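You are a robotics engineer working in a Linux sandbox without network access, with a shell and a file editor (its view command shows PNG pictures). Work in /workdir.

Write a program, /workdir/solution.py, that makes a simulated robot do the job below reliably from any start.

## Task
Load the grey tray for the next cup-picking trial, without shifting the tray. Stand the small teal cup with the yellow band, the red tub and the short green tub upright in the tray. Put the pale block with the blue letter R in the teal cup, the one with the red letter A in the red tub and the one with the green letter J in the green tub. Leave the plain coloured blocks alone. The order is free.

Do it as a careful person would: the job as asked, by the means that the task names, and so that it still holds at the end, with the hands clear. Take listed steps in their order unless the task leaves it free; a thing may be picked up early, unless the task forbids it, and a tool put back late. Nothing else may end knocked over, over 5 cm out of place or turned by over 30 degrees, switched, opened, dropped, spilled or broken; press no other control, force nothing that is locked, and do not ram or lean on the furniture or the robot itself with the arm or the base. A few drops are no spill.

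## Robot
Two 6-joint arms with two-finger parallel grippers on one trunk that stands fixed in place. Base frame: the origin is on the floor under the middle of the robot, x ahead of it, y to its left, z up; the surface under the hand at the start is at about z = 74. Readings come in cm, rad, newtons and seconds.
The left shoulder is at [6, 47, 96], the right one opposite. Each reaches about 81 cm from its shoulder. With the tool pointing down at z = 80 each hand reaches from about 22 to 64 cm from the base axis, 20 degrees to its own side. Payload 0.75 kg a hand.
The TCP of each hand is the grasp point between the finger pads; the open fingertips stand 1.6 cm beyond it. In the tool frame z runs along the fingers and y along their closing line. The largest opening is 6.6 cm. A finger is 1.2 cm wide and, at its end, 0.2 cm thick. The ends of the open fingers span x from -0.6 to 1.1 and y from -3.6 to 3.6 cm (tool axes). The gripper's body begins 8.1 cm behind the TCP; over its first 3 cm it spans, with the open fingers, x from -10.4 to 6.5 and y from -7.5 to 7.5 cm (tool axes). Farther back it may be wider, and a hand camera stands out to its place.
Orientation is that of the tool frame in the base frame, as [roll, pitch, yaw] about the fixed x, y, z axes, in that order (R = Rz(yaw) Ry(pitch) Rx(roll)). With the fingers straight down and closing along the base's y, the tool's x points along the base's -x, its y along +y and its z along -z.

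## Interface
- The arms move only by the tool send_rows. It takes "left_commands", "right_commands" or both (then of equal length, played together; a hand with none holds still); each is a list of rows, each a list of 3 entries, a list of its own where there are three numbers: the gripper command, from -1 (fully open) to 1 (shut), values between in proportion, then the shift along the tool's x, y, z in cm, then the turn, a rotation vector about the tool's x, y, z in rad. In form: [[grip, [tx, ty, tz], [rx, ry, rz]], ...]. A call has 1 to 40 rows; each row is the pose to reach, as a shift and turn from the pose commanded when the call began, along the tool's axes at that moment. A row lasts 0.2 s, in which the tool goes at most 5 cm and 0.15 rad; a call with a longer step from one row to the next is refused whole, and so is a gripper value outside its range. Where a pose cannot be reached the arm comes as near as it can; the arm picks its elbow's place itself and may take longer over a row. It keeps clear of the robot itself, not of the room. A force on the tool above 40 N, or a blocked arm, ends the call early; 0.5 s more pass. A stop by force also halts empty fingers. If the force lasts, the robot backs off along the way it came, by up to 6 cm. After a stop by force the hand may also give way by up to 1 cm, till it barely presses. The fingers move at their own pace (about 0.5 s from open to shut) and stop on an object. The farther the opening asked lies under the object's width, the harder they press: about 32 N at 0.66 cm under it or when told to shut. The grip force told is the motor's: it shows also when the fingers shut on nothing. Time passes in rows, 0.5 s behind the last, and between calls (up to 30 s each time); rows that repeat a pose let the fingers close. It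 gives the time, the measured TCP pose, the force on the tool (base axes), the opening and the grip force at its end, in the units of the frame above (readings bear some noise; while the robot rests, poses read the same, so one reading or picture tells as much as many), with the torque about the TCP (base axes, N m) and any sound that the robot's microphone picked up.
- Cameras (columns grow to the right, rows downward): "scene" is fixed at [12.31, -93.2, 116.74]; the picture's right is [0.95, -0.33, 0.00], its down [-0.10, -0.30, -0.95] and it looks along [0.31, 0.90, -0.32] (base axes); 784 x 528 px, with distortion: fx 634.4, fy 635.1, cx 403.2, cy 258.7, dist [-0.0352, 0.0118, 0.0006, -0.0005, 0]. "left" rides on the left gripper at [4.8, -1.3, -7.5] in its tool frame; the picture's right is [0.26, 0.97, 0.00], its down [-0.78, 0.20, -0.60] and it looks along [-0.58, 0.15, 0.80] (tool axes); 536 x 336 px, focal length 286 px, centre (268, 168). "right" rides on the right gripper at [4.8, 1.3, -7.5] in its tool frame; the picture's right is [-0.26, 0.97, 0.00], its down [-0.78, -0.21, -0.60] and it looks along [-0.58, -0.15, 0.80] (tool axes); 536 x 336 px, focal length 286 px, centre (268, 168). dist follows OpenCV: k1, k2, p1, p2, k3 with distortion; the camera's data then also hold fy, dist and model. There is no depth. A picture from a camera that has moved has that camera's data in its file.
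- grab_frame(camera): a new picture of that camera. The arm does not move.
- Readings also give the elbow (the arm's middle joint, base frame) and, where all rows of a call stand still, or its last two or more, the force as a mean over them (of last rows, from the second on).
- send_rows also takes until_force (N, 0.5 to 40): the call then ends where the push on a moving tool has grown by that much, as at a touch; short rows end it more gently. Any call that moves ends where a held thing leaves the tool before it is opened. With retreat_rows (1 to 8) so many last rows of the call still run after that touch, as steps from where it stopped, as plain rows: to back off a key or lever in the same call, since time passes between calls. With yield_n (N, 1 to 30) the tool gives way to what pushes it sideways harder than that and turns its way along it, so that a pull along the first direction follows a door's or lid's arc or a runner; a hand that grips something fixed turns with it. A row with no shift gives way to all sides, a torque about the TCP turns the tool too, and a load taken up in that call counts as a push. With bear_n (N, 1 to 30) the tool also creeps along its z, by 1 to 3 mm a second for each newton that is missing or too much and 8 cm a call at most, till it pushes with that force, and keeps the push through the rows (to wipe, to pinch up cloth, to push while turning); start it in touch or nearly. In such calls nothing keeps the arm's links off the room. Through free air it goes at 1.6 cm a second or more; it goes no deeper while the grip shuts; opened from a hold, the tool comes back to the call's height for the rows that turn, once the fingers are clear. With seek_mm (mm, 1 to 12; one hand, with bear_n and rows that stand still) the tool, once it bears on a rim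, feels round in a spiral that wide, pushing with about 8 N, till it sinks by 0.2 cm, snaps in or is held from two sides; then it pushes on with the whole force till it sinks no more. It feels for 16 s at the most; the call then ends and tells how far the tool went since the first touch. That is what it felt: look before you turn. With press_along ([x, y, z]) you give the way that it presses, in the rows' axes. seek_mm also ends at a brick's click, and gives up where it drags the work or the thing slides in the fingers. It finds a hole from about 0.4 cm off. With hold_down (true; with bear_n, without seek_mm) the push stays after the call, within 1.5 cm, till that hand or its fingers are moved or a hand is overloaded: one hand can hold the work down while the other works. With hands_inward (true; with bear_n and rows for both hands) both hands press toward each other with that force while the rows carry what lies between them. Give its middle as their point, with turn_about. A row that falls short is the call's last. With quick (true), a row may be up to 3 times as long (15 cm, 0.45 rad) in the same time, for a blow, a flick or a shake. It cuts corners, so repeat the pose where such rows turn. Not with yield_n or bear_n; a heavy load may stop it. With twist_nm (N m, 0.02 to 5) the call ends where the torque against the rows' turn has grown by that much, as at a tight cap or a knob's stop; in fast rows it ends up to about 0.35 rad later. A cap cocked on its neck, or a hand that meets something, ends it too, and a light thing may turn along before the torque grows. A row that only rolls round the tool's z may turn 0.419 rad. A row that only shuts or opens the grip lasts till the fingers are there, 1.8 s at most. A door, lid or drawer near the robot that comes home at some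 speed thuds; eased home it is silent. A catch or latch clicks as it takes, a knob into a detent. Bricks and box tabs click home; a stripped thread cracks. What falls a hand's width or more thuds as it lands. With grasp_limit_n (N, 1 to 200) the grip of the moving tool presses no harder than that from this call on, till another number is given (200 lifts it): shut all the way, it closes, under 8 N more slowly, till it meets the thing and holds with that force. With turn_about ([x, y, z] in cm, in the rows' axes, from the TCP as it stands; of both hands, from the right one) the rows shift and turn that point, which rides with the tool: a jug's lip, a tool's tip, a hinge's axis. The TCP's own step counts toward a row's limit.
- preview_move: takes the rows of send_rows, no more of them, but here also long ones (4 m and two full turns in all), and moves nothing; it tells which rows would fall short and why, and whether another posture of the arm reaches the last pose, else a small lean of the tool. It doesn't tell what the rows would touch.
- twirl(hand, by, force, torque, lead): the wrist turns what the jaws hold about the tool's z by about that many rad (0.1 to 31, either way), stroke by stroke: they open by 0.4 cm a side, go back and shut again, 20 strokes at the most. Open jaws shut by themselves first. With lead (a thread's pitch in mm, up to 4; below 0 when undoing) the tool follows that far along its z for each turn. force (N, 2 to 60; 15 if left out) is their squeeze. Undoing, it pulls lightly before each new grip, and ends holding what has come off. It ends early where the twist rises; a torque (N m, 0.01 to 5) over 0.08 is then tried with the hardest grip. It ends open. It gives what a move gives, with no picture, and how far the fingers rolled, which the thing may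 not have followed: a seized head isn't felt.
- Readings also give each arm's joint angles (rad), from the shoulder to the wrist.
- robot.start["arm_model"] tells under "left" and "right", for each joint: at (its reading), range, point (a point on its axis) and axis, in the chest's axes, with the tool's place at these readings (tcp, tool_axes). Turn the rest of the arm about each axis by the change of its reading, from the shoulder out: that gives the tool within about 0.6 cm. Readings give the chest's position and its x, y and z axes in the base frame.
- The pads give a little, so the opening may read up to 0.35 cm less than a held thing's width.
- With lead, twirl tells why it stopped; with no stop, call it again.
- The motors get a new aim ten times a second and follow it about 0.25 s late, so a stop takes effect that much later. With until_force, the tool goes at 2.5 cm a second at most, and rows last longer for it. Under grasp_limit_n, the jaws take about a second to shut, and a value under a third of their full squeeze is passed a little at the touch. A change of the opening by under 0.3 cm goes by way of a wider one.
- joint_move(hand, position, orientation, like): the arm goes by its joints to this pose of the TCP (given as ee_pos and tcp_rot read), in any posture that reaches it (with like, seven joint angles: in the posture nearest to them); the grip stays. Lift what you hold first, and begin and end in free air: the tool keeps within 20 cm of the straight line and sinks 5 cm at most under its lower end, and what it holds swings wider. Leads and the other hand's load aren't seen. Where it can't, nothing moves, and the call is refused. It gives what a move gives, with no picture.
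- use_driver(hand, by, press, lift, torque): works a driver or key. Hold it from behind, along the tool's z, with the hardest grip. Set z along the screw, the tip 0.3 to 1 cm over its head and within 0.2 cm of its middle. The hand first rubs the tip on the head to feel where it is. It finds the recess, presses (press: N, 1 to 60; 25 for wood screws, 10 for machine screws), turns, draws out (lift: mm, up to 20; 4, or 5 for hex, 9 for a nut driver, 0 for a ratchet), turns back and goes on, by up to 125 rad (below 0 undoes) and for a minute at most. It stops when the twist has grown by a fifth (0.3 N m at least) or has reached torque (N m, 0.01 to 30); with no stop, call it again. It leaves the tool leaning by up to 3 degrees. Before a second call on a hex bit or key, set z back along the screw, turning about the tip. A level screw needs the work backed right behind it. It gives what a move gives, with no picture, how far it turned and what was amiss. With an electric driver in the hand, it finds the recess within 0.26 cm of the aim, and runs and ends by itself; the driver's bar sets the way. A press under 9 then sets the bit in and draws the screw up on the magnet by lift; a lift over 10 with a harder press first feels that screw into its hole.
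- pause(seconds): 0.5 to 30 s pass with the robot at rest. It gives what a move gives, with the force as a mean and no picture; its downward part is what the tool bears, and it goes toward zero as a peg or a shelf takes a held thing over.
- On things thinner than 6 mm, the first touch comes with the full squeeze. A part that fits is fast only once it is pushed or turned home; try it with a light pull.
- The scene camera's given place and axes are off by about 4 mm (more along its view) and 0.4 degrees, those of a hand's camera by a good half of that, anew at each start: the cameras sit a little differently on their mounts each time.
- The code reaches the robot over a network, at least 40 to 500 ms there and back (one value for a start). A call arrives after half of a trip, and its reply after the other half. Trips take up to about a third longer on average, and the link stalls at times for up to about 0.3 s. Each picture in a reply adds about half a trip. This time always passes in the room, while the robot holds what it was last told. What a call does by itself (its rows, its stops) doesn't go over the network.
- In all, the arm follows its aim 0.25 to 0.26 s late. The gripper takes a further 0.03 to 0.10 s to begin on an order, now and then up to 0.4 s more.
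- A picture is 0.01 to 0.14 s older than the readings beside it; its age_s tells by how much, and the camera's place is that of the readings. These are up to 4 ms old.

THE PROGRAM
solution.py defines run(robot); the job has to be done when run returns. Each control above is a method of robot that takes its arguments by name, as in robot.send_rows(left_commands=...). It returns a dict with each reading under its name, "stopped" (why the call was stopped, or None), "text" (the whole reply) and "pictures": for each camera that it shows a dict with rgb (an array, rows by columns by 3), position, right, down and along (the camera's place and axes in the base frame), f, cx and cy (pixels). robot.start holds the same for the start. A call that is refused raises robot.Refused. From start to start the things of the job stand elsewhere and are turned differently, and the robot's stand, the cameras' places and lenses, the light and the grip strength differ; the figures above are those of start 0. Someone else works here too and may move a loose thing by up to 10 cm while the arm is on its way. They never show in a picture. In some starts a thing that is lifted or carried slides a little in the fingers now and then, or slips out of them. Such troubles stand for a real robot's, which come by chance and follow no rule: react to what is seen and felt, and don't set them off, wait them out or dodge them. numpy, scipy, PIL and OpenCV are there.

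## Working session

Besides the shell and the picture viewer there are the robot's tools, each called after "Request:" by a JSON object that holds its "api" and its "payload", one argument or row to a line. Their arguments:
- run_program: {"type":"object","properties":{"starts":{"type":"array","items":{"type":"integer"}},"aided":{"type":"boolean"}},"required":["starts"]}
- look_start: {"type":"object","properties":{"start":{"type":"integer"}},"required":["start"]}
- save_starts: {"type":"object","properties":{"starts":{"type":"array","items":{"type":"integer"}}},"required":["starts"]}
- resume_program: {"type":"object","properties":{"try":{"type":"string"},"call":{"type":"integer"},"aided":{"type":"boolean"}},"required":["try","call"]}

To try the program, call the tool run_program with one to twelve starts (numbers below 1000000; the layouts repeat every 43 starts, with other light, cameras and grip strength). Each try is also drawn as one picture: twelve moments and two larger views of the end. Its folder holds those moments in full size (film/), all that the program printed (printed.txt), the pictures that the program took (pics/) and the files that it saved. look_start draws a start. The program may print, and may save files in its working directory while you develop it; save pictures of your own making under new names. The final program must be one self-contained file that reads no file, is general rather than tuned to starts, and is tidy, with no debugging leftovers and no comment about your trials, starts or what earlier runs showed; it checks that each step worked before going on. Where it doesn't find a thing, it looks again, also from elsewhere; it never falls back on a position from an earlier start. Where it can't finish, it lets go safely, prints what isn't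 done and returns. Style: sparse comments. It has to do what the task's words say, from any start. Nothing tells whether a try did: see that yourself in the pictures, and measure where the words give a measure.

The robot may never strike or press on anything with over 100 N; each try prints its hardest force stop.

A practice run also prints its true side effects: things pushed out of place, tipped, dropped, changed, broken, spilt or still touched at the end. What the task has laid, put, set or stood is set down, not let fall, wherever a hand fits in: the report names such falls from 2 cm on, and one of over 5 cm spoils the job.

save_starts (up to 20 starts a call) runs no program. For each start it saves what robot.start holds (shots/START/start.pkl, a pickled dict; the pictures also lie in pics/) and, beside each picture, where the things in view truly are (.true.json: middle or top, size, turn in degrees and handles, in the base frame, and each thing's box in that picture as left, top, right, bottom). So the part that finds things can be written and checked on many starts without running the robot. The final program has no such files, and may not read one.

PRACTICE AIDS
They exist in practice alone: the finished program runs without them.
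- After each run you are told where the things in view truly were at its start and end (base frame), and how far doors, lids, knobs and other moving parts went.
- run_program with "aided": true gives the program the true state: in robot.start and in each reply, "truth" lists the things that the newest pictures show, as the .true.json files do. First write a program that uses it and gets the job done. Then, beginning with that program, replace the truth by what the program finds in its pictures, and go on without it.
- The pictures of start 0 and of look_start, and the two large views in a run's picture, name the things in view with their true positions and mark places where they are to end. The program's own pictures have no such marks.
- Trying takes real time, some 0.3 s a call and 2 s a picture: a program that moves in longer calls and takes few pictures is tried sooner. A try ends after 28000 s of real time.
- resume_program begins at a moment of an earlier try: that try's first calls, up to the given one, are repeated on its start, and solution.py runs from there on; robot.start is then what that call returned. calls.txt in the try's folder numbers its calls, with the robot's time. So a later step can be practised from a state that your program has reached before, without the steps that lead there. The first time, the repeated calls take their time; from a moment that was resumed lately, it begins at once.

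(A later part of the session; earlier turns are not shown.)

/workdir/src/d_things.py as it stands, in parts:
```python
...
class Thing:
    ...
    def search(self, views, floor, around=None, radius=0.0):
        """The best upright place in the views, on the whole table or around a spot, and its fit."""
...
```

```bash
cd /workdir/src; cat d_things.py
```

```text
PAINT = {
    "red": lambda u, w: ramp(u - 0.8 * w, 0.05, 0.15),
    "green": lambda u, w: ramp(0.6 * w - u, 0.05, 0.12) * ramp(w, 0.05, 0.1) * ramp(u, 0.035, 0.01),
    "teal": lambda u, w: ramp(-u - 0.8 * np.abs(w), -0.02, 0.05) * ramp(-u, 0.02, 0.06),
    "grey": lambda u, w: ramp(np.hypot(u, w + 0.01), 0.065, 0.035),
    "cream": lambda u, w: ramp(w, 0.1, 0.075) * ramp(w, 0.015, 0.035) * ramp(np.abs(u - 0.5 * w), 0.06, 0.03),
    "wood": lambda u, w: ramp(w, 0.04, 0.07) * ramp(w, 0.24, 0.2) * ramp(np.abs(u - 0.6 * w), 0.075, 0.05),
}
INK = {"red": lambda u, w: u - 0.6 * np.abs(w), "green": lambda u, w: 0.6 * w - u, "blue": lambda u, w: 0.05 - w - 0.2 * u}
HEADINGS = np.arange(20) * np.pi / 10
Grip = namedtuple("Grip", "lean side skew opening cost")


class Thing:
    """A thing of the job. Its place is the middle of its top face: x, y, z and turn."""

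    def __init__(self, name, colour, height):
        self.name, self.colour, self.height = name, colour, height
        self.place, self.relays = None, 0

    def fit(self, views, p, R, rough=False):
        """How well the views show the thing in each pose, from 0 to 1."""
        def body(points):
            return p[:, None] + points @ np.swapaxes(R, -1, -2)

        sums = sum(np.array([[(sign * weight).mean(-1), weight.mean(-1)]
                             for sign, weight in self.signs(view, body, rough)]) for view in views)
        return np.prod(sums[:, 0] / (sums[:, 1] + self.DOUBT), axis=0)

    def fit_upright(self, views, places, rough=False):
        parts = np.array_split(places, len(places) // 2000 + 1)
        return np.concatenate([self.fit(views, part[:, :3], rot(2, part[:, 3]), rough) for part in parts])

    def search(self, views, floor, around=None, radius=0.0):
        """The best upright place in the views, on the whole table or around a spot, and its fit."""
        low, high = (WORK_AREA[0], WORK_AREA[1]) if around is None else (around[:2] - radius, around[:2] + radius)
        places = grid(*(np.arange(a, b + 0.01, self.STEP) for a, b in zip(low, high)), [0], self.ROUGH_TURNS)
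        places[:, 2] = floor(places) + self.height
        hints, found = self.fit_upright(views, places, rough=True), []
        while len(found) < self.GUESSES and hints.max() > 0.02:
            best = places[hints.argmax()]
            hints[np.linalg.norm(places[:, :2] - best[:2], axis=1) < 2] = 0
            found.append(self.refine(views, best))
        return max(found, key=lambda pair: pair[1], default=(None, 0.0))

    def refine(self, views, place):
        for step, count, turns in self.STAGES:
            shifts = step * np.arange(-count, count + 1)
            places = place + grid(shifts, shifts, [0], turns)
            fits = self.fit_upright(views, places)
            place = places[fits.argmax()]
        return place, fits.max()

    def body(self, points, place=None):
        place = self.place if place is None else place
        return place[:3] + points @ rot(2, place[3]).T


class Cup(Thing):
    SURE, DOUBT, STEP, GUESSES, ROUGH_TURNS = 0.3, 0.03, 0.8, 3, [0]
    STAGES = (0.13, 8, [0]), (0.035, 4, [0])
    RADIUS, GAPS, SWINGS = 3.3, (0.08, 1.5), False
    GRIPS = [Grip(lean, side, 0, 3.0, 2 * lean ** 2) for lean in (0, 0.2, 0.35, 0.5, 0.65) for side in (3.2, -3.2)]

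    def __init__(self, name, colour, height, block):
        super().__init__(name, colour, height)
        self.block, self.bite = block, min(2.1, height - 4.25)
        self.dip = min(1.2, height - 4.8)  # how far the fingertips go in with the block between them

    def posts(self):
        return np.array([[*self.place[:3], self.RADIUS]])

    def corners(self):
        return np.r_[ring(self.RADIUS, 0, 12), ring(self.RADIUS, -self.height, 12)]

    def headings(self):
        return HEADINGS

    def mouth(self):
        """The place of the block as the fingers let go of it."""
        return self.place - [0, 0, self.dip - self.block.bite, 0]

    def shows_block(self, view):
        """Whether a block lies in the cup, which is plain grey inside; None where the view does not tell."""
        top = self.body(np.concatenate([ring(r, 3.9 - self.height, int(r * 14)) for r in (0.4, 0.9, 1.4, 1.9)]))
        mouth = top + (view.eye - top) * (self.place[2] - top[:, 2:]) / (view.eye[2] - top[:, 2:])
        u, w, _, weight = view.colours(mouth[None])
        seen = (weight > 0.3) & (apart(mouth, self.place) < 2.7)
        if seen.mean() < 0.45:
            return None
        mottled = np.hypot(u[seen].std(), w[seen].std()) > 0.013
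        pale = np.maximum(PAINT["cream"](u, w), PAINT["wood"](u, w))[seen].mean() > 0.012
        return bool(pale) if pale == mottled and (pale or seen.mean() > 0.6) else None

    def signs(self, view, body, rough):
        """Paint inside and outside the lip, grey further in, and the white ridge of the rim."""
        count = 12 if rough else 32
        middle, lip = body(np.zeros((1, 3))), body(ring(1, 0, count))
        sight = view.eye - middle
        facing = (((lip - middle) * sight).sum(-1) - self.RADIUS) / np.linalg.norm(sight, axis=-1)
        near, far = np.maximum(facing, 0), np.maximum(-facing, 0)
        band, wall, inside = (view.colours(body(ring(r, z, count))) for r, z in ((3.1, -0.55), (3.3, -0.6), (3.1, -1.7)))
        paint = PAINT[self.colour]
        yield np.c_[paint(*band[:2]), paint(*wall[:2])], 4 * np.c_[band[3] * far, wall[3] * near / 2]
        yield PAINT["grey"](*inside[:2]), 4 * inside[3] * far
        if not rough:
            inner, rim, outer = (view.colours(body(ring(r, 0, count))) for r in (2.98, 3.23, 3.48))
            yield ramp(rim[2] - (inner[2] + outer[2] + np.maximum(inner[2], outer[2])) / 3, -0.1, 0.4), rim[3]


class Block(Thing):
    SURE, DOUBT, STEP, GUESSES, ROUGH_TURNS = 0.24, 0.07, 0.5, 5, [0]
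    STAGES = (0.18, 5, np.arange(9) * np.pi / 18), (0.07, 2, np.arange(-2, 3) * 0.05), (0.025, 2, np.arange(-2, 3) * 0.015)
    RADIUS, GAPS, SWINGS = 2.4, (2.9, 5.0), True
    GRIPS = [Grip(lean, 0, skew, 4.7 + 1.6 * skew, 6 * abs(lean) + 5 * skew)
             for lean in (0, 0.15, -0.15, 0.3, -0.3, 0.5, -0.5) for skew in (0, np.pi / 4)]

    def __init__(self, name, colour):
        super().__init__(name, colour, 3.4)
        self.bite, self.inside = 1.7, False

    def posts(self):
        return np.c_[self.body(grid([-0.9, 0.9], [-0.9, 0.9], [0])), [0.9] * 4]

    def corners(self):
        return grid([-1.7, 1.7], [-1.7, 1.7], [0, -self.height])

    def headings(self):
        return self.place[3] + np.arange(4) * np.pi / 2

    def signs(self, view, body, rough):
        """A frame of ink round a pale field with a mark in the same ink."""
        ink = INK[self.colour]
        u, w, _, weight = view.colours(body(np.r_[ring(0.3, 0, 4), ring(0.65, 0, 7)]))
        yield np.minimum(3 * ramp(ink(u, w), 0.015, 0.08).mean(-1, keepdims=True), 1), weight
        u, w, white, weight = view.colours(body(ring(1.05, 0, 12) if rough else outline(1.08, 1.08, 0, 5, 0.9)))
        yield ramp(w, 0.115, 0.08) * ramp(np.hypot(u - 0.02, w - 0.05), 0.14, 0.07), weight
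        if rough:
            yield ramp(white - view.colours(body(ring(1.7, 0, 12)))[2], 0, 0.25), weight
        else:
            line, beyond = (view.colours(body(outline(half, half, 0, 5, 1 / half))) for half in (1.37, 1.68))
            yield ramp(ink(*line[:2]) - np.maximum(ink(u, w), ink(*beyond[:2])), -0.01, 0.07) ** 0.7, line[3]
            yield np.tanh(np.maximum(white - line[2], 0) * 3), line[3]


class Tray(Thing):
    HALF = np.array([15.0, 12.0])
    SURE, DOUBT, STEP, GUESSES, ROUGH_TURNS = 0.45, 0.06, 2.5, 2, np.arange(12) * np.pi / 12
    STAGES = (0.6, 3, np.arange(-3, 4) * 0.05), (0.2, 3, np.arange(-3, 4) * 0.015)

    def posts(self):
        rim = self.body(outline(*(self.HALF - 0.6), 0, 25))
        return np.c_[rim, np.full(len(rim), 0.7)]

    def slots(self, rows=2):
        """Spots for cups. In two rows they leave room for each other."""
        return self.body(grid(np.linspace(-8.5, 8.5, 2 * rows - 1), np.linspace(-5.5, 5.5, rows), [0]))[:, :2]

    def contains(self, places, margin=0.0):
        inside = (places[..., :2] - self.place[:2]) @ rot(2, self.place[3])[:2, :2]
        return (np.abs(inside) < self.HALF - margin).all(-1)

    def signs(self, view, body, rough):
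        """Grey just inside the rim and wood just outside."""
        count = 5 if rough else 12
        for margin in (2.0,) if rough else (1.3, 0.35):
            inner, outer = (body(outline(*(self.HALF + m), 0, count, 0.8)) for m in (-margin, margin))
            facing = ((outer - inner) * (view.eye - outer)).sum(-1) > 0
            outer[..., 2] -= self.height * facing
            inner, outer = view.colours(inner), view.colours(outer)
            yield PAINT["grey"](*inner[:2]) * PAINT["wood"](*outer[:2]), np.minimum(inner[3], outer[3])
```

```bash
cd /workdir/src; cat c_view.py e_table.py f_plan.py; cat ../dev/dbg.py
```

```text
def camera_frame(picture):
    u, _, vt = np.linalg.svd(np.array([picture[k] for k in ("right", "down", "along")], float).T)
    return np.array(picture["position"], float), u @ vt


class View:
    """A new picture of an arm's camera, with its pose and a mask of what the hand leaves clear."""

    FINGER = np.array([(x, y, z) for z, xs, ys in ((1.6, (-0.1, 0.7), (0, 0.3)), (-3.8, (-2.6, 1.8), (0.7, 3.2)),
                                                   (-6, (-2.6, 2.6), (0.6, 2.7))) for x in xs for y in ys])

    def __init__(self, arm, picture=None):
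        self.arm, self.gap = arm, arm.gap
        self.picture = picture or arm.robot.grab_frame(camera=arm.name)["pictures"][arm.name]
        self.rgb = np.asarray(self.picture["rgb"])
        eye, axes = camera_frame(self.picture)
        R = axes @ arm.mount[1].T
        self.joints = arm.inverse(eye - R @ arm.mount[0], R)
        self.place()

    def place(self):
        self.eye, self.axes = self.arm.camera(self.joints)

    def project(self, points):
        c = ((points - self.eye) @ self.axes).astype(np.float32)
        scale = self.picture["f"] / np.maximum(c[..., 2], 0.3)
        return c[..., 0] * scale + (self.picture["cx"] - 0.5), c[..., 1] * scale + (self.picture["cy"] - 0.5)

    def sample(self, image, points):
        return cv2.remap(image, *self.project(points), cv2.INTER_LINEAR)

    def hide(self, corners):
        """Mask the convex body with these corners."""
        outline = cv2.convexHull(np.stack(self.project(corners), -1).astype(np.int32))
        cv2.fillConvexPoly(self.maps[3], outline, 0)
        cv2.polylines(self.maps[3], [outline], True, 0, 9)

    @cached_property
    def maps(self):
        """Red less green, green less blue, log whiteness, and the mask."""
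        r, g, b = cv2.split(cv2.GaussianBlur(self.rgb * self.arm.balance, (0, 0), 0.5).astype(np.float32))
        total = r + g + b + 10
        self.maps = [(r - g) / total, (g - b) / total, np.log(np.minimum(np.minimum(r, g), b) + 20), np.ones_like(r)]
        p, R = self.arm.tool(self.joints)
        for side in (-1, 1):
            self.hide(p + (self.FINGER + [0, self.gap / 2, 0]) * [1, side, 1] @ R.T)
        return self.maps

    def colours(self, points):
        """The maps at these points; the mask comes as a weight that fades with distance."""
        pixels = self.project(points)
        u, w, white, clear = (cv2.remap(image, *pixels, cv2.INTER_LINEAR) for image in self.maps)
        return u, w, white, clear * 900 / (600 + ((points - self.eye) ** 2).sum(-1))


def plane(xs, ys, z):
    x, y = np.meshgrid(xs, ys, indexing="ij")
    return np.stack([x, y, np.full(x.shape, z)], -1)


def rough_wood(rgb):
    smooth = cv2.GaussianBlur(rgb.astype(np.float32), (0, 0), 1.5) + 3
    a, b = np.log(smooth[..., 0] / smooth[..., 1]), np.log(smooth[..., 1] / smooth[..., 2])
    wood = (a > 0.03) & (a < 0.45) & (b > 0.15) & (b < 0.85) & (smooth[..., 1] > 60)
    if wood.sum() < 500:
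        return wood
    return ((abs(a - np.median(a[wood])) < 0.13) & (abs(b - np.median(b[wood])) < 0.22)
            & (smooth[..., 1] > 0.55 * np.median(smooth[..., 1][wood])))


def grain(view, scale=11, half=28):
    """Features of the wood grain, found in a view from above: rays, places and descriptors."""
    middle = view.eye + view.axes[:, 2] * (TABLE - view.eye[2]) / view.axes[2, 2]
    ticks = np.arange(-half, half, 1 / scale)
    points = plane(middle[0] + ticks, middle[1] + ticks, TABLE)
    wood = cv2.morphologyEx(rough_wood(view.rgb).astype(np.uint8), cv2.MORPH_CLOSE, np.ones((3, 3)))
    wood = view.sample(cv2.erode(wood, np.ones((9, 9)), borderValue=0), points)
    wood[np.linalg.norm(points - view.eye, axis=-1) > 58] = 0
    grey = view.sample(view.rgb.astype(np.float32) @ np.float32([0.2, 0.4, 0.4]), points) * wood
    mean = cv2.GaussianBlur(grey, (0, 0), 9) / (cv2.GaussianBlur(wood.astype(np.float32), (0, 0), 9) + 1e-3)
    detail = np.clip(128 + 700.0 * wood * (grey / (mean + 1) - 1), 0, 255).astype(np.uint8)
    sift = cv2.SIFT_create(1500, contrastThreshold=0.015, edgeThreshold=25)
    keys, descriptors = sift.detectAndCompute(detail, cv2.erode(wood, np.ones((5, 5))))
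    if len(keys) < 20:
        return None
    places = middle[:2] - half + (np.array([key.pt[::-1] for key in keys]) - 0.25) / scale
    rays = (np.c_[places, np.full(len(places), TABLE)] - view.eye) @ view.axes
    return rays / rays[:, 2:], places, descriptors / np.linalg.norm(descriptors, axis=1, keepdims=True)


def match(first, second, gate):
    """Pairs of rays that show the same spots of grain."""
    unlike = np.where(cdist(first[1], second[1]) < gate, 1 - first[2] @ second[2].T, 1.0)
    two = np.partition(unlike, 1, axis=1)
    i = np.flatnonzero(two[:, 0] < 0.66 * two[:, 1])
    j = unlike[i].argmin(1)
    if len(i) < 12:
        return None
    _, fits = cv2.findHomography(first[1][i], second[1][j], cv2.RANSAC, 0.15)
    keep = np.random.default_rng(0).permutation(np.flatnonzero(fits))[:60]
    return (first[0][i[keep]], second[0][j[keep]]) if len(keep) >= 12 else None


def calibrate(arms, views):
    """Fit the arms' reading errors so that the grain of the table falls together in all views."""
    spread = np.r_[0.02, 0.008, 0.008, 0.06, 0.06, 0.06, [0.3] * 3, [0.25] * 3, [0.005] * 3]
    ties = np.zeros(len(views))
    for gate in (11, 3):
        features = [grain(view) for view in views]
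        pairs = [(i, j, match(features[i], features[j], gate))
                 for i in range(len(views)) for j in range(i) if features[i] and features[j]]
        pairs = [(i, j, rays) for i, j, rays in pairs if rays]
        if not pairs:
            break
        index = np.concatenate([np.tile([i, j], (len(rays[0]), 1)) for i, j, rays in pairs])
        rays = np.concatenate([np.stack(rays, 1) for _, _, rays in pairs])

        def misfit(x):
            for arm, errors in zip(arms, x.reshape(len(arms), -1)):
                arm.errors = errors * spread
            for view in views:
                view.place()
            eyes = np.array([view.eye for view in views])[index]
            ways = np.einsum("nkij,nkj->nki", np.array([view.axes for view in views])[index], rays)
            depth = (TABLE - eyes[..., 2:]) / ways[..., 2:]
            spots = (eyes + ways * depth)[..., :2]
            return (spots[:, 0] - spots[:, 1]) * 280 / np.linalg.norm(depth, axis=1)

        x = np.concatenate([arm.errors / spread for arm in arms])
        for tolerance in (30, 8, 3, 1.5, 1, 1, 1):
            miss = misfit(x)
            weight = 0.3 / (1 + (miss * miss).sum(1, keepdims=True) / tolerance ** 2)
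            x = least_squares(lambda y: np.r_[(misfit(y) * weight).ravel(), y], x, method="lm", max_nfev=70).x
        good = np.linalg.norm(misfit(x), axis=1) < 1.5
        ties = np.bincount(index[good].ravel(), minlength=len(views))
    for arm in arms:
        wood = np.concatenate([view.rgb[rough_wood(view.rgb)] for view in views if view.arm is arm])
        arm.balance = WOOD / np.median(wood, axis=0)
    return ties


class Table:
    """What is known of the things on the table."""

    def __init__(self):
        self.tray = Tray("grey tray", "grey", 3.5)
        self.cups = [Cup("red tub", "red", 8.1, Block("block A", "red")),
                     Cup("teal cup", "teal", 8.1, Block("block R", "blue")),
                     Cup("green tub", "green", 5.6, Block("block J", "green"))]
        self.clutter, self.bare = np.zeros((0, 4)), np.zeros((0, 2))

    def things(self):
        """The cups and blocks that stand by themselves."""
        return self.cups + [cup.block for cup in self.cups if not cup.block.inside]

    def floor(self, places):
        return TABLE + 0.3 * self.tray.contains(places)

    def posts(self, *ignored):
        """All obstacles as upright cylinders: x, y, top, radius."""
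        known = [thing for thing in [self.tray] + self.things() if thing.place is not None and thing not in ignored]
        return np.concatenate([self.clutter] + [thing.posts() for thing in known])

    def in_tray(self, cup):
        return cup.place is not None and bool(self.tray.contains(cup.place, 4.2))

    def chart(self, views):
        """Find everything anew in a round of views."""
        place, fit = self.tray.search(views, lambda places: TABLE)
        if fit < self.tray.SURE:
            raise Trouble("the tray was not found")
        self.tray.place = place
        for thing in self.things():
            place, fit = thing.search(views, self.floor)
            thing.place = place if fit > 0.6 * thing.SURE else None
        self.carve(views)

    def carve(self, views):
        """Whatever hides the wood in every view, and is no thing of the job, counts as clutter."""
        xs, ys = (np.arange(*span) for span in WORK_AREA.T)
        levels = TABLE + np.array([0, 1.5, 3, 4.5, 6.5, 8.5, 11])
        wood, seen = np.zeros((2, len(levels), len(xs), len(ys)), bool)
        for view, (k, z) in product(views, enumerate(levels)):
            u, w, white, weight = view.colours(plane(xs, ys, z))
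            seen[k] |= weight > 0.15
            wood[k] |= (weight > 0.15) & (PAINT["wood"](u, w) > 0.6) & (white > 3.9)
        top = np.zeros(wood[0].shape, np.uint8)
        cv2.fillConvexPoly(top, cv2.convexHull(np.argwhere(ndimage.binary_erosion(wood[0]))[:, ::-1]), 1)
        cells, known = plane(xs, ys, 0)[..., :2], self.tray.contains(plane(xs, ys, 0), -2.0)
        for thing in self.things():
            if thing.place is not None:
                known |= np.linalg.norm(cells - thing.place[:2], axis=-1) < thing.RADIUS + 2
        solid = np.cumprod(seen & ~wood, axis=0).sum(0) * (top & ~known)
        taken = ndimage.binary_opening(solid > 1, np.ones((2, 2)))
        heights = levels[np.minimum(solid[taken], len(levels) - 1)]
        self.clutter = np.c_[cells[taken], heights, np.full(len(heights), 0.7)]
        self.bare = cells[::2, ::2][ndimage.binary_erosion(top & (seen[0] | known), iterations=5)[::2, ::2]]

    def observe(self, view, wanted=None, held=None):
        """Take in what the view shows. Returns whether the wanted thing was seen."""
        found = False
        for thing in self.things():
            if thing is held:
                continue
            place, fit = thing.search([view], self.floor, thing.place, 12)
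            if thing is wanted:
                found = fit > thing.SURE
                thing.place = place if found else thing.place
            elif fit > 1.8 * thing.SURE and (thing.place is None or apart(place, thing.place) > 2):
                thing.place = place
            if thing is wanted and thing in self.cups and fit > 0.45 and held is None:
                filled = thing.shows_block(view)
                if filled == (not thing.block.inside):
                    thing.block.inside, thing.block.place = filled, None
        return found


def clearance(points, posts):
    """The least distance of each set of points from the posts and from the robot's platform."""
    least = np.maximum(points[..., 0] - PLATFORM[0], points[..., 2] - PLATFORM[1]).min(-1)
    for k, group in enumerate(points):
        near = posts[cdist(posts[:, :2], group[::4, :2]).min(1) < 8]
        if len(near):
            aside = cdist(group[:, :2], near[:, :2]) - near[:, 3]
            least[k] = min(least[k], np.maximum(aside, group[:, 2:] - near[:, 2]).min())
    return least


def hand_points(opening):
    """Points on the outside of the fingers, the gripper's body and its camera, in the tool's axes."""
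    points = [grid([-10.4, -5, 0, 6.5], [-7.5, -2.5, 2.5, 7.5], [-8.1]), grid([3.5, 6.5], [-3, 0, 3], [-6])]
    for rise in (0, 1, 2, 3.5, 5.4, 7.5):
        x, y = min(0.6 + 0.39 * rise, 2.7), opening / 2 + min(0.3 + 0.45 * rise, 2.9)
        points.append(grid([-x, 0, x], [-y, y], [1.6 - rise]))
    return np.concatenate(points)


def tool_poses(places, headings, lean, offset):
    """Poses that put the point at this offset in the tool's axes on the places."""
    places, headings, lean = np.broadcast_arrays(places[..., :3], np.asarray(headings)[..., None], np.asarray(lean)[..., None])
    poses = np.concatenate([places, headings[..., :1], lean[..., :1], 0 * lean[..., :1]], -1)
    poses[..., :3] -= frame(poses)[1] @ offset
    return poses


def in_base(poses, points):
    p, R = frame(poses)
    return p[..., None, :] + points @ np.swapaxes(R, -1, -2)


def vantage(arm, place, heading, lean, offset):
    """The reachable pose nearest to this heading and lean that has the place at that offset in the tool's axes."""
    turns, leans = grid(np.arange(-9, 10) * 0.3, np.arange(-2, 5) * 0.15).T
    poses = tool_poses(place, heading + turns, np.minimum(lean + leans, 0.7), offset)
    poses[:, 2] = np.maximum(poses[:, 2], LOOK_Z)
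    cost = arm.strain(poses) + np.abs(turns) + 3 * np.abs(leans)
    return poses[cost.argmin()] if np.isfinite(cost.min()) else None


class Hold:
    """A way for one arm to take a thing: a block across its faces, a cup by its wall."""

    def __init__(self, arm, thing, grip):
        self.arm, self.thing, self.grip, self.lean = arm, thing, grip, grip.lean
        up = frame([0, 0, 0, 0, grip.lean, 0])[1][2]
        self.offset = np.array([0.3, grip.side, 1.6 - thing.bite / 2 / np.cos(grip.lean)]) + up * thing.bite / 2
        self.pick = self.put = self.goal = self.cup = None

    def headings(self):
        return self.thing.headings() + self.grip.skew

    def poses(self, places, headings):
        return tool_poses(places, headings, self.lean, self.offset)

    @property
    def place(self):
        """Where the held thing is now."""
        pose = self.arm.pose
        return np.r_[in_base(pose, self.offset[None])[0], pose[3]]

    def gauge(self, view):
        """Find how far the thing has slid and swung between the pads."""
        p, R = frame(self.arm.pose)
        for step, count in ((0.16, 7), (0.05, 3)):
            ticks = np.arange(-count, count + 1) * step
            free = ticks if self.thing.SWINGS else [0]
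            changes = grid(free, [0], ticks, free)
            offsets = self.offset + changes[:, :3] @ frame([0, 0, 0, 0, self.lean, 0])[1]
            leans = self.lean + changes[:, 3] / 2
            fits = self.thing.fit([view], p + offsets @ R.T, R @ DOWN @ rot(1, leans))
            print("   gauge", self.thing.name, changes[fits.argmax()], fits.max())
            if fits.max() > self.thing.SURE:
                self.offset, self.lean = offsets[fits.argmax()], leans[fits.argmax()]

    def strain(self, places, headings=HEADINGS):
        """For each place and heading, the cost of reaching it and of lifting from it."""
        poses = self.poses(places[:, None], headings)
        return (self.arm.strain(poses) + self.arm.strain(poses + 6 * UP) + self.grip.cost) / 2

    def best(self, places, headings, posts, opening):
        """The cost, place and heading where the hand has most ease and room."""
        cost = self.strain(places, headings).ravel()
        order = np.argsort(cost)[:60]
        k, turn = np.divmod(order, len(headings))
        room = clearance(in_base(self.poses(places[k], headings[turn]), hand_points(opening)), posts)
        cost = cost[order] + 2 * ramp(room, 1.6, 0.3) + np.where(room > -0.8, 20 * np.maximum(0.3 - room, 0), np.inf)
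        return cost.min(), places[k[cost.argmin()]], headings[turn[cost.argmin()]]


class Planner:
    def __init__(self, arms, table):
        self.arms, self.table = arms, table

    def holds(self, thing, cup=None):
        """All ways to take the thing; only the nearly upright and square ones fit into a cup."""
        grips = [grip for grip in thing.GRIPS if cup is None or (abs(grip.lean) < 0.35 and not grip.skew)]
        return [Hold(arm, thing, grip) for arm, grip in product(self.arms, grips)]

    def spots(self, thing, xy):
        """Those of these spots where the thing can stand with room around it."""
        places = np.c_[xy, self.table.floor(xy) + thing.height, np.zeros(len(xy))]
        posts = self.table.posts(thing)
        return places[(cdist(xy, posts[:, :2]) - posts[:, 3]).min(1) > thing.RADIUS + 1.3]

    def move(self, thing, goals, cup=None):
        """The cost and hold of the best way to bring the thing to one of the goals."""
        best = np.inf, None
        posts = self.table.posts(thing, cup)
        for hold in self.holds(thing, cup) if len(goals) else ():
            first, _, hold.pick = hold.best(thing.place[None], hold.headings(), self.table.posts(thing), hold.grip.opening)
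            if first < best[0]:
                second, hold.goal, hold.put = hold.best(goals, HEADINGS, posts, 3.8 if cup else hold.grip.opening)
                hold.cup = cup
                if first + second < best[0]:
                    best = first + second, hold
        return best

    def effort(self, thing, starts, goals, cup=None):
        """The strain of moving the thing from each start to each goal, obstacles aside."""
        costs = [hold.strain(starts).min(1)[:, None] + hold.strain(goals).min(1) for hold in self.holds(thing, cup)]
        return np.minimum(np.min(costs, axis=0), 10)

    def direct(self, cup):
        """The block goes in while the cup stands within easy reach; then the cup goes to the tray."""
        if not cup.block.inside:
            return self.move(cup.block, cup.mouth()[None], cup)
        plan = self.move(cup, self.spots(cup, self.table.tray.slots()))
        return plan if plan[0] < 2 * EASY else self.move(cup, self.spots(cup, self.table.tray.slots(4)))

    def relay(self, thing, cup):
        """Move the cup or its block to a free spot from where it is easier to go on."""
        tray, block, here = self.table.tray, cup.block, thing.place
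        bare = self.table.bare[~tray.contains(self.table.bare) & (self.table.bare[:, 0] > PLATFORM[0] + 9)]
        spots = self.spots(thing, np.r_[bare, tray.slots()] if thing is cup else bare)
        spots = spots[apart(spots, here) > 4]
        if not len(spots) or thing.relays > 2:
            return np.inf, None
        cost = 2 * self.effort(thing, here[None], spots)[0] + 0.03 * apart(spots, here)
        if thing is block:
            cost += self.effort(block, spots, cup.mouth()[None], cup)[:, 0]
        else:
            cost += self.effort(cup, spots, self.spots(cup, tray.slots())).min(1, initial=10) - tray.contains(spots)
            cost += 0 if block.inside else self.effort(block, block.place[None], spots, cup)[0]
        first, hold = self.move(thing, spots[np.argsort(cost)[:3]])
        if hold is None:
            return np.inf, None
        thing.place = np.r_[hold.goal[:3], hold.put - hold.grip.skew]
        rest = 0 if block.inside and self.table.in_tray(cup) else self.direct(cup)[0]
        thing.place = here
        return first + min(rest, 8) + 2 + 6 * thing.relays, hold

    def next_move(self, cup):
        plans = [self.direct(cup)]
        if plans[0][0] > EASY:
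            plans += [self.relay(thing, cup) for thing in ([cup] if cup.block.inside else [cup, cup.block])]
        return min(plans, key=lambda plan: plan[0])


# ---- development logging ----
import pickle as _pk, time as _tm
_LOG=[]; _CALLS=[]; _run=run
def run(robot):
    np.set_printoptions(precision=2,suppress=True,linewidth=200)
    out=open('trace.txt','w'); last={}
    g=globals(); import builtins
    def P(*a): builtins.print(*a,file=out); out.flush()
    def pr(*a):
        if not str(a[0]).startswith(('plan','  ')): builtins.print(*a)
        P('>>',*a)
    g['print']=pr
    sr,gf=robot.send_rows,robot.grab_frame
    state={'t':0}
    def tr(r):
        s=[]
        for t in r.get('truth') or []:
            if 'centre' not in t: continue
            c=np.array(t['centre']); L=last.setdefault(t['name'],[])
            if not any(np.linalg.norm(c-o[0])<0.15 and abs(t.get('tilt',0)-o[1])<2 for o in L):
                if L: s.append(f"{t['name'][:9]} {t['centre']} y{t.get('yaw')} t{t.get('tilt')}")
                if t['name']!='letter block': L.clear()
                L.append((c,t.get('tilt',0)))
        return ' | '.join(s)
    def send(**k):
        r=sr(**k); h=[x for x in k if x.endswith('_commands')][0][:-9]; state['t']=r['time']; _CALLS.append((h,{x:y for x,y in r.items() if x!='pictures'}))
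        P(f"{r['time']:6.1f} {h[0]} n{len(k[h+'_commands']):2d} {np.array(r[h+'_ee_pos'])} gap {r[h+'_finger_gap']} F{np.array(r[h+'_contact_force'])}",r['stopped'] or '',tr(r))
        return r
    def grab(camera):
        r=gf(camera=camera); state['truth']=r.get('truth'); P('       picture',len(_LOG),tr(r)); return r
    class R:
        start=robot.start; Refused=robot.Refused
        send_rows=staticmethod(send); grab_frame=staticmethod(grab)
    vi=View.__init__
    def init(self,arm,picture=None):
        vi(self,arm,picture); _LOG.append(('survey' if not arm.errors.any() else 'look',arm.name,arm.gap,self.picture,state.get('truth'))); state[arm.name]=arm
    View.__init__=init
    st=Arm.settle
    def settle(self,pose,*a):
        e0=(self.pose-pose)[:3]; m=st(self,pose,*a); P('       settle',e0,'->',(self.pose-pose)[:3]); return m
    Arm.settle=settle
    ob=Table.observe
    def observe(self,view,wanted=None,held=None):
        b={t:t.place for t in self.things()}
        f=ob(self,view,wanted,held)
        for t in b:
            if t is not wanted and t.place is not b[t]: P('       saw by the way',t.name,b[t],t.place)
        if wanted is not None and wanted.place is not None: P('       saw' if f else '       MISSED',wanted.name,wanted.place,wanted.fit_upright([view],wanted.place[None]),wanted.shows_block(view) if isinstance(wanted,Cup) else '')
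        return f
    Table.observe=observe
    try: _run(R)
    finally:
        P('cpu',_tm.process_time())
        _pk.dump(dict(log=_LOG,calls=_CALLS,err=[state[n].errors for n in ('left','right')],start=robot.start),open('log.pkl','wb'))
```

```bash
cd /workdir; ls runs | tail -15; ls runs/015_start47; cat runs/015_start47/printed.txt | head -50; grep -n "did not drop" -B22 -A8 runs/015_start47/trace.txt | cut -c1-200 | head -130
```

```text
014_start16
014_start17
014_start18
014_start19
014_start9
015_start16
015_start44
015_start45
015_start46
015_start47
015_start49
015_start50
015_start51
015_start53
015_start61
calls.txt
film
film.png
log.pkl
pics
printed.txt
solution.py
trace.txt
Trying again: the block R did not drop
Trying again: the block J did not drop
Trying again: the right hand was stopped
Trying again: the right hand was stopped: stopped in row 4 (right hand): the force on the tool passed its limit at 40 N (the readings are from after the stop); the commanded pose is now the measured one
Trying again: the right hand was stopped: stopped in row 4 (right hand): the force on the tool passed its limit at 40 N (the readings are from after the stop); the commanded pose is now the measured one
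Trying again: the right hand was stopped: stopped in row 3 (right hand): the force on the tool passed its limit at 40 N (the readings are from after the stop); the commanded pose is now the measured one
Trying again: row 1 steps farther than a row can; nothing moved
Done: the three cups stand in the tray, each with its block.
106- 153.3 r n 2 [ 22.73 -12.33  77.27] gap 4.72 F[ 5.6 12.3 -7.1]  
107-       settle [-0.12 -0.1  -0.27] -> [-0.01 -0.   -0.05]
108- 155.0 r n 2 [ 22.8  -12.36  77.26] gap 3.28 F[ 3.2  7.3 -2.3]  
109- 157.1 r n 7 [ 22.86 -12.45  82.31] gap 3.28 F[ 0.6  0.7 -9.6]  letter bl [22.9, -12.3, 80.7] y162.0 t1
110-       settle [ 0.02 -0.06  0.04] -> [ 0.02 -0.06  0.04]
111- 163.5 r n29 [ 36.34 -39.9   87.58] gap 3.28 F[ 0.2  0.8 -8.9]  letter bl [36.1, -39.8, 86.0] y0.0 t0
112-       picture 26 
113->>    gauge block R [-0.8   0.    0.96  0.32] 0.3537294460424373
114->>    gauge block R [ 0.15  0.   -0.15 -0.05] 0.36782361984412737
115-       saw teal cup [ 36.24 -43.8   82.1    0.  ] [0.81] None
116- 165.8 r n 7 [ 36.99 -44.02  86.13] gap 3.28 F[0.  2.2 6. ]  letter bl [37.0, -44.1, 84.6] y0.0 t8
117- 166.9 r n 2 [ 36.94 -44.03  85.91] gap 3.28 F[0.4 0.7 7.3]  letter bl [37.0, -44.0, 84.4] y0.0 t8
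118-       settle [ 0.08 -0.03  0.2 ] -> [ 0.03 -0.05 -0.02]
119- 169.3 r n 9 [ 37.03 -43.93  81.85] gap 3.31 F[ 0.4 -1.4 13.1]  small cup [36.8, -44.0, 78.0] y161.0 t0 | letter bl [37.1, -44.0, 80.5] y0.0 t17
120-       settle [0.12 0.01 0.14] -> [0.12 0.01 0.14]
121-       picture 27 
122->>    gauge block R [ 0.16  0.   -0.16 -0.32] 0.44740100146707684
123->>    gauge block R [-0.15  0.    0.1  -0.05] 0.4560866626710633
124->>    cup check [ 0.88 -0.29  0.    0.  ] 0.23820228181147454 3.31
125- 171.0 r n 3 [ 37.08 -43.94  81.84] gap 3.35 F[ 0.9 -0.6 13.3]  
126- 172.5 r n 3 [ 37.07 -43.94  81.83] gap 3.31 F[-0.5 -0.8  8.4]  
127- 173.7 r n 3 [ 37.06 -43.94  81.83] gap 3.31 F[-0.8 -0.6  9.1]  
128:>> Trying again: the block R did not drop
129- 175.6 r n 6 [ 36.78 -44.04  86.03] gap 3.31 F[ -0.8   0.6 -10.9]  letter bl [36.6, -44.0, 84.5] y0.0 t6
130-       settle [-0.1  -0.02 -0.09] -> [-0.1  -0.02 -0.09]
131- 182.0 r n29 [ 22.6  -12.13  81.7 ] gap 3.31 F[ -5.1 -10.2   2.3]  letter bl [22.6, -12.0, 80.1] y163.0 t6
132-       picture 28 
133->>    gauge block R [ 0.32  0.   -0.64 -0.16] 0.7127338423735579
134->>    gauge block R [-0.05  0.    0.05  0.  ] 0.7205339489415273
135- 184.1 r n 6 [ 22.47 -12.02  78.72] gap 3.31 F[0.7 2.1 6.4]  letter bl [22.6, -11.9, 77.2] y163.0 t2
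136-       settle [-0.08  0.22  0.14] -> [-0.08  0.22  0.14]
--
213-       settle [-0.   -0.03 -0.07] -> [-0.   -0.03 -0.07]
214- 265.7 r n 2 [ 29.52 -17.4   77.19] gap 3.28 F[3.1 3.7 8.7]  letter bl [29.2, -17.4, 75.7] y-63.0 t0
215- 267.7 r n 7 [ 29.46 -17.55  81.81] gap 3.28 F[ -0.5   1.1 -10.8]  letter bl [29.1, -17.5, 80.3] y-63.0 t0
216-       settle [-0.08 -0.13 -0.4 ] -> [-0.08 -0.13 -0.4 ]
217- 269.8 r n 7 [ 31.72 -23.95  85.22] gap 3.28 F[ 8.6  9.6 -7.5]  letter bl [31.4, -24.0, 83.7] y-55.0 t0
218-       picture 43 
219->>    gauge block J [-0.64  0.    0.96  0.32] 0.5044135409860381
220->>    gauge block J [ 0.05  0.   -0.05 -0.05] 0.5090144313236955
221-       saw green tub [ 34.17 -27.3   79.6    0.  ] [0.76] None
222- 272.2 r n 7 [ 34.76 -27.22  83.84] gap 3.28 F[0.9 0.9 6.4]  letter bl [34.6, -27.2, 82.4] y-54.0 t8
223- 273.2 r n 2 [ 34.8  -27.14  83.57] gap 3.28 F[-8.  -7.5  2.6]  letter bl [34.7, -27.1, 82.1] y-54.0 t8
224- 274.3 r n 2 [ 34.77 -27.07  83.59] gap 3.28 F[ 5.8  3.3 -4.8]  
225-       settle [ 0.   -0.21  0.16] -> [ 0.01 -0.06 -0.09]
226- 276.7 r n 9 [ 34.75 -26.84  79.44] gap 3.31 F[2.1 1.  5.7]  green bea [34.6, -27.0, 76.8] y-157.0 t0 | letter bl [34.7, -26.8, 78.1] y-54.0 t19
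227-       settle [ 0.    0.13 -0.02] -> [ 0.    0.13 -0.02]
228-       picture 44 
229->>    gauge block J [-0.16  0.    0.   -0.16] 0.6132317651641918
230->>    gauge block J [0.   0.   0.05 0.05] 0.6189285284546514
231->>    cup check [0.98 0.23 0.   0.  ] 0.4292094184503998 3.31
232- 278.4 r n 3 [ 34.74 -26.77  79.41] gap 3.59 F[2.3 1.4 8. ]  letter bl [35.0, -26.6, 76.2] y-56.0 t1
233- 279.9 r n 3 [ 34.69 -26.75  79.4 ] gap 3.28 F[-4.4 -1.6  4.6]  green bea [34.5, -26.8, 76.8] y-154.0 t0
234- 281.1 r n 3 [ 34.69 -26.75  79.39] gap 3.28 F[-4.  -2.1  3.8]  
235:>> Trying again: the block J did not drop
236- 283.0 r n 6 [ 34.53 -26.92  83.11] gap 3.31 F[  0.9  -0.5 -11.5]  letter bl [34.7, -26.6, 79.9] y-54.0 t2
237-       settle [-0.14 -0.08 -0.27] -> [-0.14 -0.08 -0.27]
238- 285.3 r n 8 [ 30.33 -17.01  81.46] gap 3.31 F[-6.1 -9.7  2.5]  green bea [30.8, -17.4, 76.8] y-163.0 t0 | letter bl [30.4, -16.7, 78.3] y-63.0 t1
239-       picture 45 
240->>    gauge block J [-0.8   0.    0.8   0.96] 0.4228458098842206
241->>    gauge block J [ 0.15  0.   -0.1  -0.05] 0.44535168345205295
242- 287.8 r n 8 [ 32.57 -15.59  80.11] gap 3.28 F[ -6.1 -11.   28. ]  green bea [32.2, -15.6, 76.8] y-163.0 t0 | letter bl [32.8, -15.2, 76.7] y-64.0 t2
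243- 288.9 r n 2 [ 32.56 -15.48  80.13] gap 3.28 F[ 1.1 -0.4  1.7] stopped in row 2 (right hand): the force on the tool passed its limit at 43 N (the readings are from after the stop); the commanded p
```

```bash
cd /workdir/dev; cat v.py; cat data.py; cat inhand.py; python v.py 015:47:25,26,27,28,43,44; sed -n 95,106p ../runs/015_start47/trace.txt | cut -c1-200; sed -n 200,213p ../runs/015_start47/trace.txt | cut -c1-200
```

```text
import sys,pickle,cv2,numpy as np
from common import sheet
ims=[]
for a in sys.argv[1:]:
    run,s,ks=a.split(':'); d=pickle.load(open(f'../runs/{run}_start{s}/log.pkl','rb'))
    for k in ks.split(','):
        im=np.array(d['log'][int(k)][3]['rgb']); cv2.putText(im,f'{s}:{k}',(5,20),0,0.6,(255,0,255),2); ims.append(im)
sheet(ims,3 if len(ims)>4 else 2,'../pics/v.png')
import sys; sys.path.insert(0,'..')
import pickle,glob,time
import numpy as np
import solution as S
from solution import *
from common import sheet
np.set_printoptions(precision=2,suppress=True,linewidth=220)
class Rb: pass
def load(s,run='007'):
    d=pickle.load(open(f'../runs/{run}_start{s}/log.pkl','rb'))
    rb=Rb(); rb.start=d['start']
    arms=[Arm(rb,'left'),Arm(rb,'right')]
    for a,e in zip(arms,d['err']): a.errors=e
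    sv,cl=[],[]
    for tag,name,gap,pic,th in d['log']:
        a=arms[name=='right']; a.gap=gap
        v=View(a,pic); v.tag=tag; v.truth=th
        (sv if tag=='survey' else cl).append(v)
    for a in arms: a.balance=WOOD/np.median(np.concatenate([v.rgb[rough_wood(v.rgb)][::20] for v in sv if v.arm is a]),0)
    return rb,arms,sv,cl
def things(views):
    out={}
    for v in views:
        for t in v.truth:
            if 'centre' in t: out[(t['name'],tuple(t['centre']))]=t
    return list(out.values())
import sys; sys.path.insert(0,'..')
import pickle,numpy as np
from solution import *
np.set_printoptions(precision=2,suppress=True,linewidth=220)
class Rb: pass
def series(run,s):
    d=pickle.load(open(f'../runs/{run}_start{s}/log.pkl','rb')); rb=Rb(); rb.start=d['start']
    arms={n:Arm(rb,n) for n in('left','right')}
    for n,e in zip(arms,d['err']): arms[n].errors=e
    out=[]; cur=None
    for h,r in d['calls']:
        a=arms[h]; a.read(r); p,R=a.tool(a.joints)
        kind='block' if 2.9<a.gap<3.45 and r[h+'_finger_force']>5 else 'cup' if 0.08<a.gap<1.3 else None
        if not kind: cur=None; continue
        c=[t for t in r.get('truth') or [] if 'centre' in t and (t['name']=='letter block' if kind=='block' else 'tub' in t['name'] or 'cup' in t['name'])]
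        if not c: continue
        t=min(c,key=lambda t:np.linalg.norm(t['centre']-p))
        if cur is None: cur=[]; out.append((t['name'],cur))
        cur.append((r['time'],*((t['centre']-p)@R),t.get('tilt',0),a.gap,t['centre'][2]))
    return [(n,np.array(c)) for n,c in out]
if __name__=='__main__':
  for s in sys.argv[2:]:
    for n,c in series(sys.argv[1],s):
        dr=c[:,1:4]-c[min(0,len(c)-1),1:4]
        print(s,n[:9],f't{c[0,0]:.0f}','dz',dr[:,2].round(1),'dx max',abs(dr[:,0]).max().round(1),'tilt',c[:,4].max())
>> plan block R right 1.59 0.15 0.0 [ 36.24 -43.77  82.6    0.  ] 2.8425268031909274 0.0
 138.5 l n16 [ 27.6   44.07 104.54] gap 6.55 F[ 9.5 -2.6 -0.3]  
 145.2 r n30 [ 26.89 -13.84  86.23] gap 6.59 F[1.2 0.6 6.3]  
       picture 24 
       saw block R [ 23.09 -12.02  77.4    1.26] [0.7] 
 147.8 r n 8 [ 22.67 -12.3   80.38] gap 4.72 F[1.5 0.8 6.3]  
       picture 25 
       saw block R [ 23.09 -12.03  77.4    1.27] [0.79] 
 150.2 r n 7 [ 22.62 -12.43  77.05] gap 4.72 F[1.4 1.8 5.9]  
 151.2 r n 2 [ 22.57 -12.42  77.01] gap 4.72 F[ 2.   5.1 -5.1]  
 152.3 r n 2 [ 22.64 -12.33  77.11] gap 4.72 F[-1.5 -1.1 -9.7]  
 153.3 r n 2 [ 22.73 -12.33  77.27] gap 4.72 F[ 5.6 12.3 -7.1]  
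 252.7 r n 3 [ 48.92 -13.35  81.58] gap 1.87 F[2.5 1.9 4.9]  
 254.7 r n 7 [ 48.69 -13.52  84.91] gap 1.87 F[ 0.8  0.9 -8.7]  
 256.6 r n 6 [ 44.45 -12.9   91.11] gap 6.59 F[19.4 14.7 -0.8]  
       picture 40 
       saw teal cup [ 47.03 -10.7   82.4    0.  ] [0.86] True
>> plan block J right 0.01 0 0.0 [ 34.1  -27.23  80.5    0.  ] 0.4735987755982988 0.6283185307179586
 259.5 r n10 [ 26.59 -18.79  86.37] gap 6.59 F[ 1.6 -0.3  5.8]  
       picture 41 
       saw block J [ 29.43 -17.16  77.4    0.47] [0.74] 
 262.0 r n 7 [ 29.51 -17.34  80.69] gap 4.72 F[0.6 1.8 6. ]  
       picture 42 
       saw block J [ 29.43 -17.16  77.4    0.47] [0.79] 
 264.4 r n 7 [ 29.56 -17.38  77.23] gap 4.72 F[1.8 1.7 5.3]  
       settle [-0.   -0.03 -0.07] -> [-0.   -0.03 -0.07]
```

View /workdir/pics/v.png

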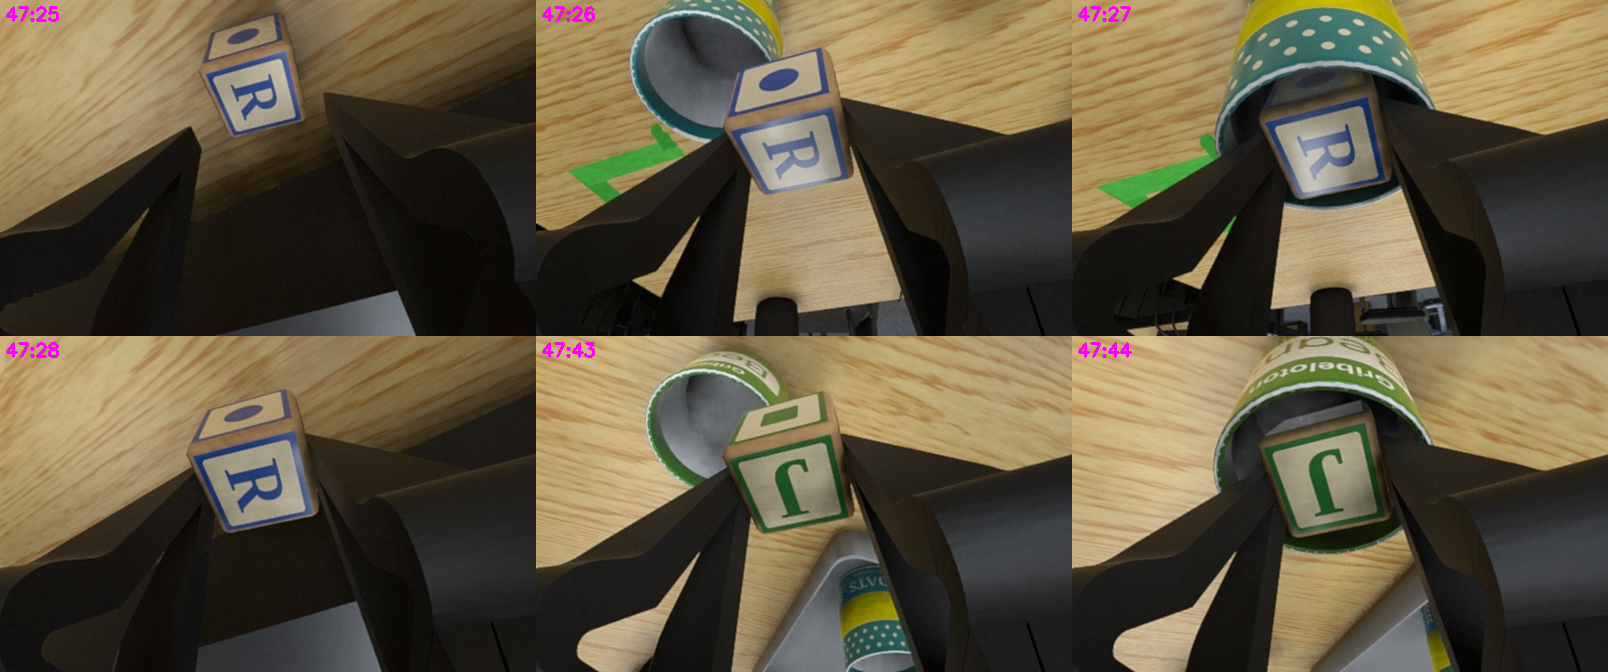

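```bash
cd /workdir/dev; ls ../runs | awk -F_ '{print $1}' | uniq -c | tail -12; for r in 012 013 014 015; do ss=$(ls ../runs | grep "^${r}_" | sed 's/.*start//'); python inhand.py $r $ss 2>/dev/null | awk -v r=$r '{print r, $0}' ; done > /tmp/inhand.txt; wc -l /tmp/inhand.txt; python - <<'E'
import re
for l in open('/tmp/inhand.txt'):
    m=re.search(r'dz \[(.*)\] dx max (\S+) tilt (\S+)',l)
    if not m: continue
    dz=[float(x) for x in m.group(1).split()]
    if max(map(abs,dz))>0.35 or float(m.group(2))>0.35: print(l.strip()[:200])
E
```

```text
      1 004
      4 005
      1 006
     12 007
      2 008
      3 009
      1 010
      6 011
      8 012
      2 013
      8 014
     10 015
149 /tmp/inhand.txt
013 11 letter bl t83 dz [0.  0.5 0.5 0.5 0.4 0.4] dx max 0.2 tilt 2.0
013 11 red tomat t112 dz [ 0.  -0.   0.2  0.2  0.2  0.1  0.1] dx max 0.4 tilt 24.0
013 14 letter bl t168 dz [0.  0.  0.4 0.4 0.3 0.4 0.3 0.4] dx max 0.2 tilt 2.0
013 14 letter bl t250 dz [0.  0.9 0.8 0.9 0.8 0.9 0.9 0.9] dx max 0.2 tilt 1.0
014 11 letter bl t85 dz [ 0.  -0.1  0.3  0.4  0.4  0.4  0.4  0.4] dx max 0.2 tilt 1.0
014 15 letter bl t221 dz [ 0.  -0.  -0.   0.1  0.2  0.1  0.1] dx max 0.6 tilt 1.0
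014 16 letter bl t94 dz [ 0.   0.  -0.2 -0.1 -0.1 -0.2] dx max 0.7 tilt 3.0
014 16 letter bl t170 dz [ 0.  -0.   0.3  0.4  0.3  0.3  0.3  0.3  0.3] dx max 0.3 tilt 3.0
014 17 red tomat t113 dz [0.  0.1 0.  0.1 0.1 0.1 0.1] dx max 0.4 tilt 8.0
014 17 letter bl t145 dz [0.  0.1 0.2 0.2 0.1] dx max 0.6 tilt 1.0
014 17 letter bl t205 dz [0.  0.2 1.1 1.1 1.  1.  1. ] dx max 0.5 tilt 3.0
014 18 red tomat t112 dz [0. 0. 0. 0. 0.] dx max 0.4 tilt 1.0
014 18 letter bl t140 dz [ 0.   0.1 -0.  -0.  -0. ] dx max 0.4 tilt 1.0
014 18 green bea t226 dz [0.  0.1 0.1 0.2 0.1] dx max 0.4 tilt 2.0
014 19 letter bl t166 dz [ 0.  -0.1  0.1  0.1  0.1] dx max 0.7 tilt 2.0
014 19 letter bl t229 dz [ 0.   0.  -0.   0.1 -0.  -0.   0.1 -0. ] dx max 0.5 tilt 3.0
014 19 green bea t268 dz [ 0.  -0.   0.   0.   0.1] dx max 0.5 tilt 1.0
014 9 letter bl t93 dz [ 0.  -0.  -0.   0.6  0.5  0.6  0.5] dx max 0.1 tilt 5.0
014 9 letter bl t166 dz [0.  0.  0.6 0.7 0.6 0.6] dx max 0.4 tilt 1.0
014 9 small cup t203 dz [0.  0.5 0.5 0.4 0.5 0.4] dx max 0.1 tilt 2.0
014 9 letter bl t241 dz [0.  0.  0.1 0.2 0.6] dx max 0.2 tilt 7.0
015 16 letter bl t171 dz [ 0.  -0.1 -0.  -0.2 -0.2 -0.2 -0.2] dx max 0.8 tilt 1.0
015 16 green bea t272 dz [0.  0.1 0.5 0.5 0.6] dx max 0.0 tilt 1.0
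015 44 letter bl t217 dz [ 0.  -0.   0.  -0.3 -0.4 -0.3 -0.3 -0.3] dx max 0.2 tilt 8.0
015 45 letter bl t260 dz [0.  0.4 0.4 0.4 0.4 0.4 0.4] dx max 0.7 tilt 3.0
015 47 letter bl t155 dz [ 0.   0.  -0.1 -0.1 -0.1 -0.2] dx max 0.6 tilt 17.0
015 47 letter bl t172 dz [0.  0.  0.1 0.2 0.1 0.1] dx max 0.5 tilt 17.0
015 47 letter bl t280 dz [ 0.  -0.  -0.  -0.1 -0.2 -0.1 -0.2 -0.2 -0.3 -0.2 -0.3 -0.2 -0.2 -0.2 -0.3 -0.2 -0.2 -0.2 -0.2 -0.2 -0.2 -0.2 -0.3 -0.2 -0.3 -0.3 -0.3 -0.3 -0.3] dx max 1.0 tilt 39.0
015 49 letter bl t93 dz [ 0.  -0.1 -0.  -0.1 -0.1  0.   0.  -0. ] dx max 0.4 tilt 3.0
015 49 letter bl t164 dz [ 0.  -0.   0.1 -0.  -0.1] dx max 1.0 tilt 21.0
015 49 letter bl t180 dz [0.  0.  0.1 0.1 0.1 0.1] dx max 0.9 tilt 21.0
015 49 letter bl t281 dz [ 0. -0.  0. -0. -0.] dx max 1.0 tilt 1.0
015 50 letter bl t158 dz [0.  0.  0.2 0.3 0.3 0.2] dx max 1.5 tilt 4.0
015 50 letter bl t225 dz [ 0.   0.1 -0.  -0.   0.   0.1  0.   0.   0.1] dx max 1.6 tilt 3.0
015 51 letter bl t100 dz [ 0.   0.1 -0.1 -0.   0.   0. ] dx max 0.9 tilt 9.0
015 53 letter bl t166 dz [ 0.   0.1  0.   0.  -0.  -0. ] dx max 0.5 tilt 1.0
015 53 letter bl t238 dz [ 0.  -0.  -0.   0.   0.  -0.1] dx max 0.5 tilt 5.0
015 61 red tomat t126 dz [ 0.  -0.  -0.1  0.  -0.  -0. ] dx max 0.4 tilt 2.0
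015 61 letter bl t157 dz [ 0.  -0.1 -0.1 -0.1 -0.1 -0.1] dx max 0.4 tilt 2.0
```

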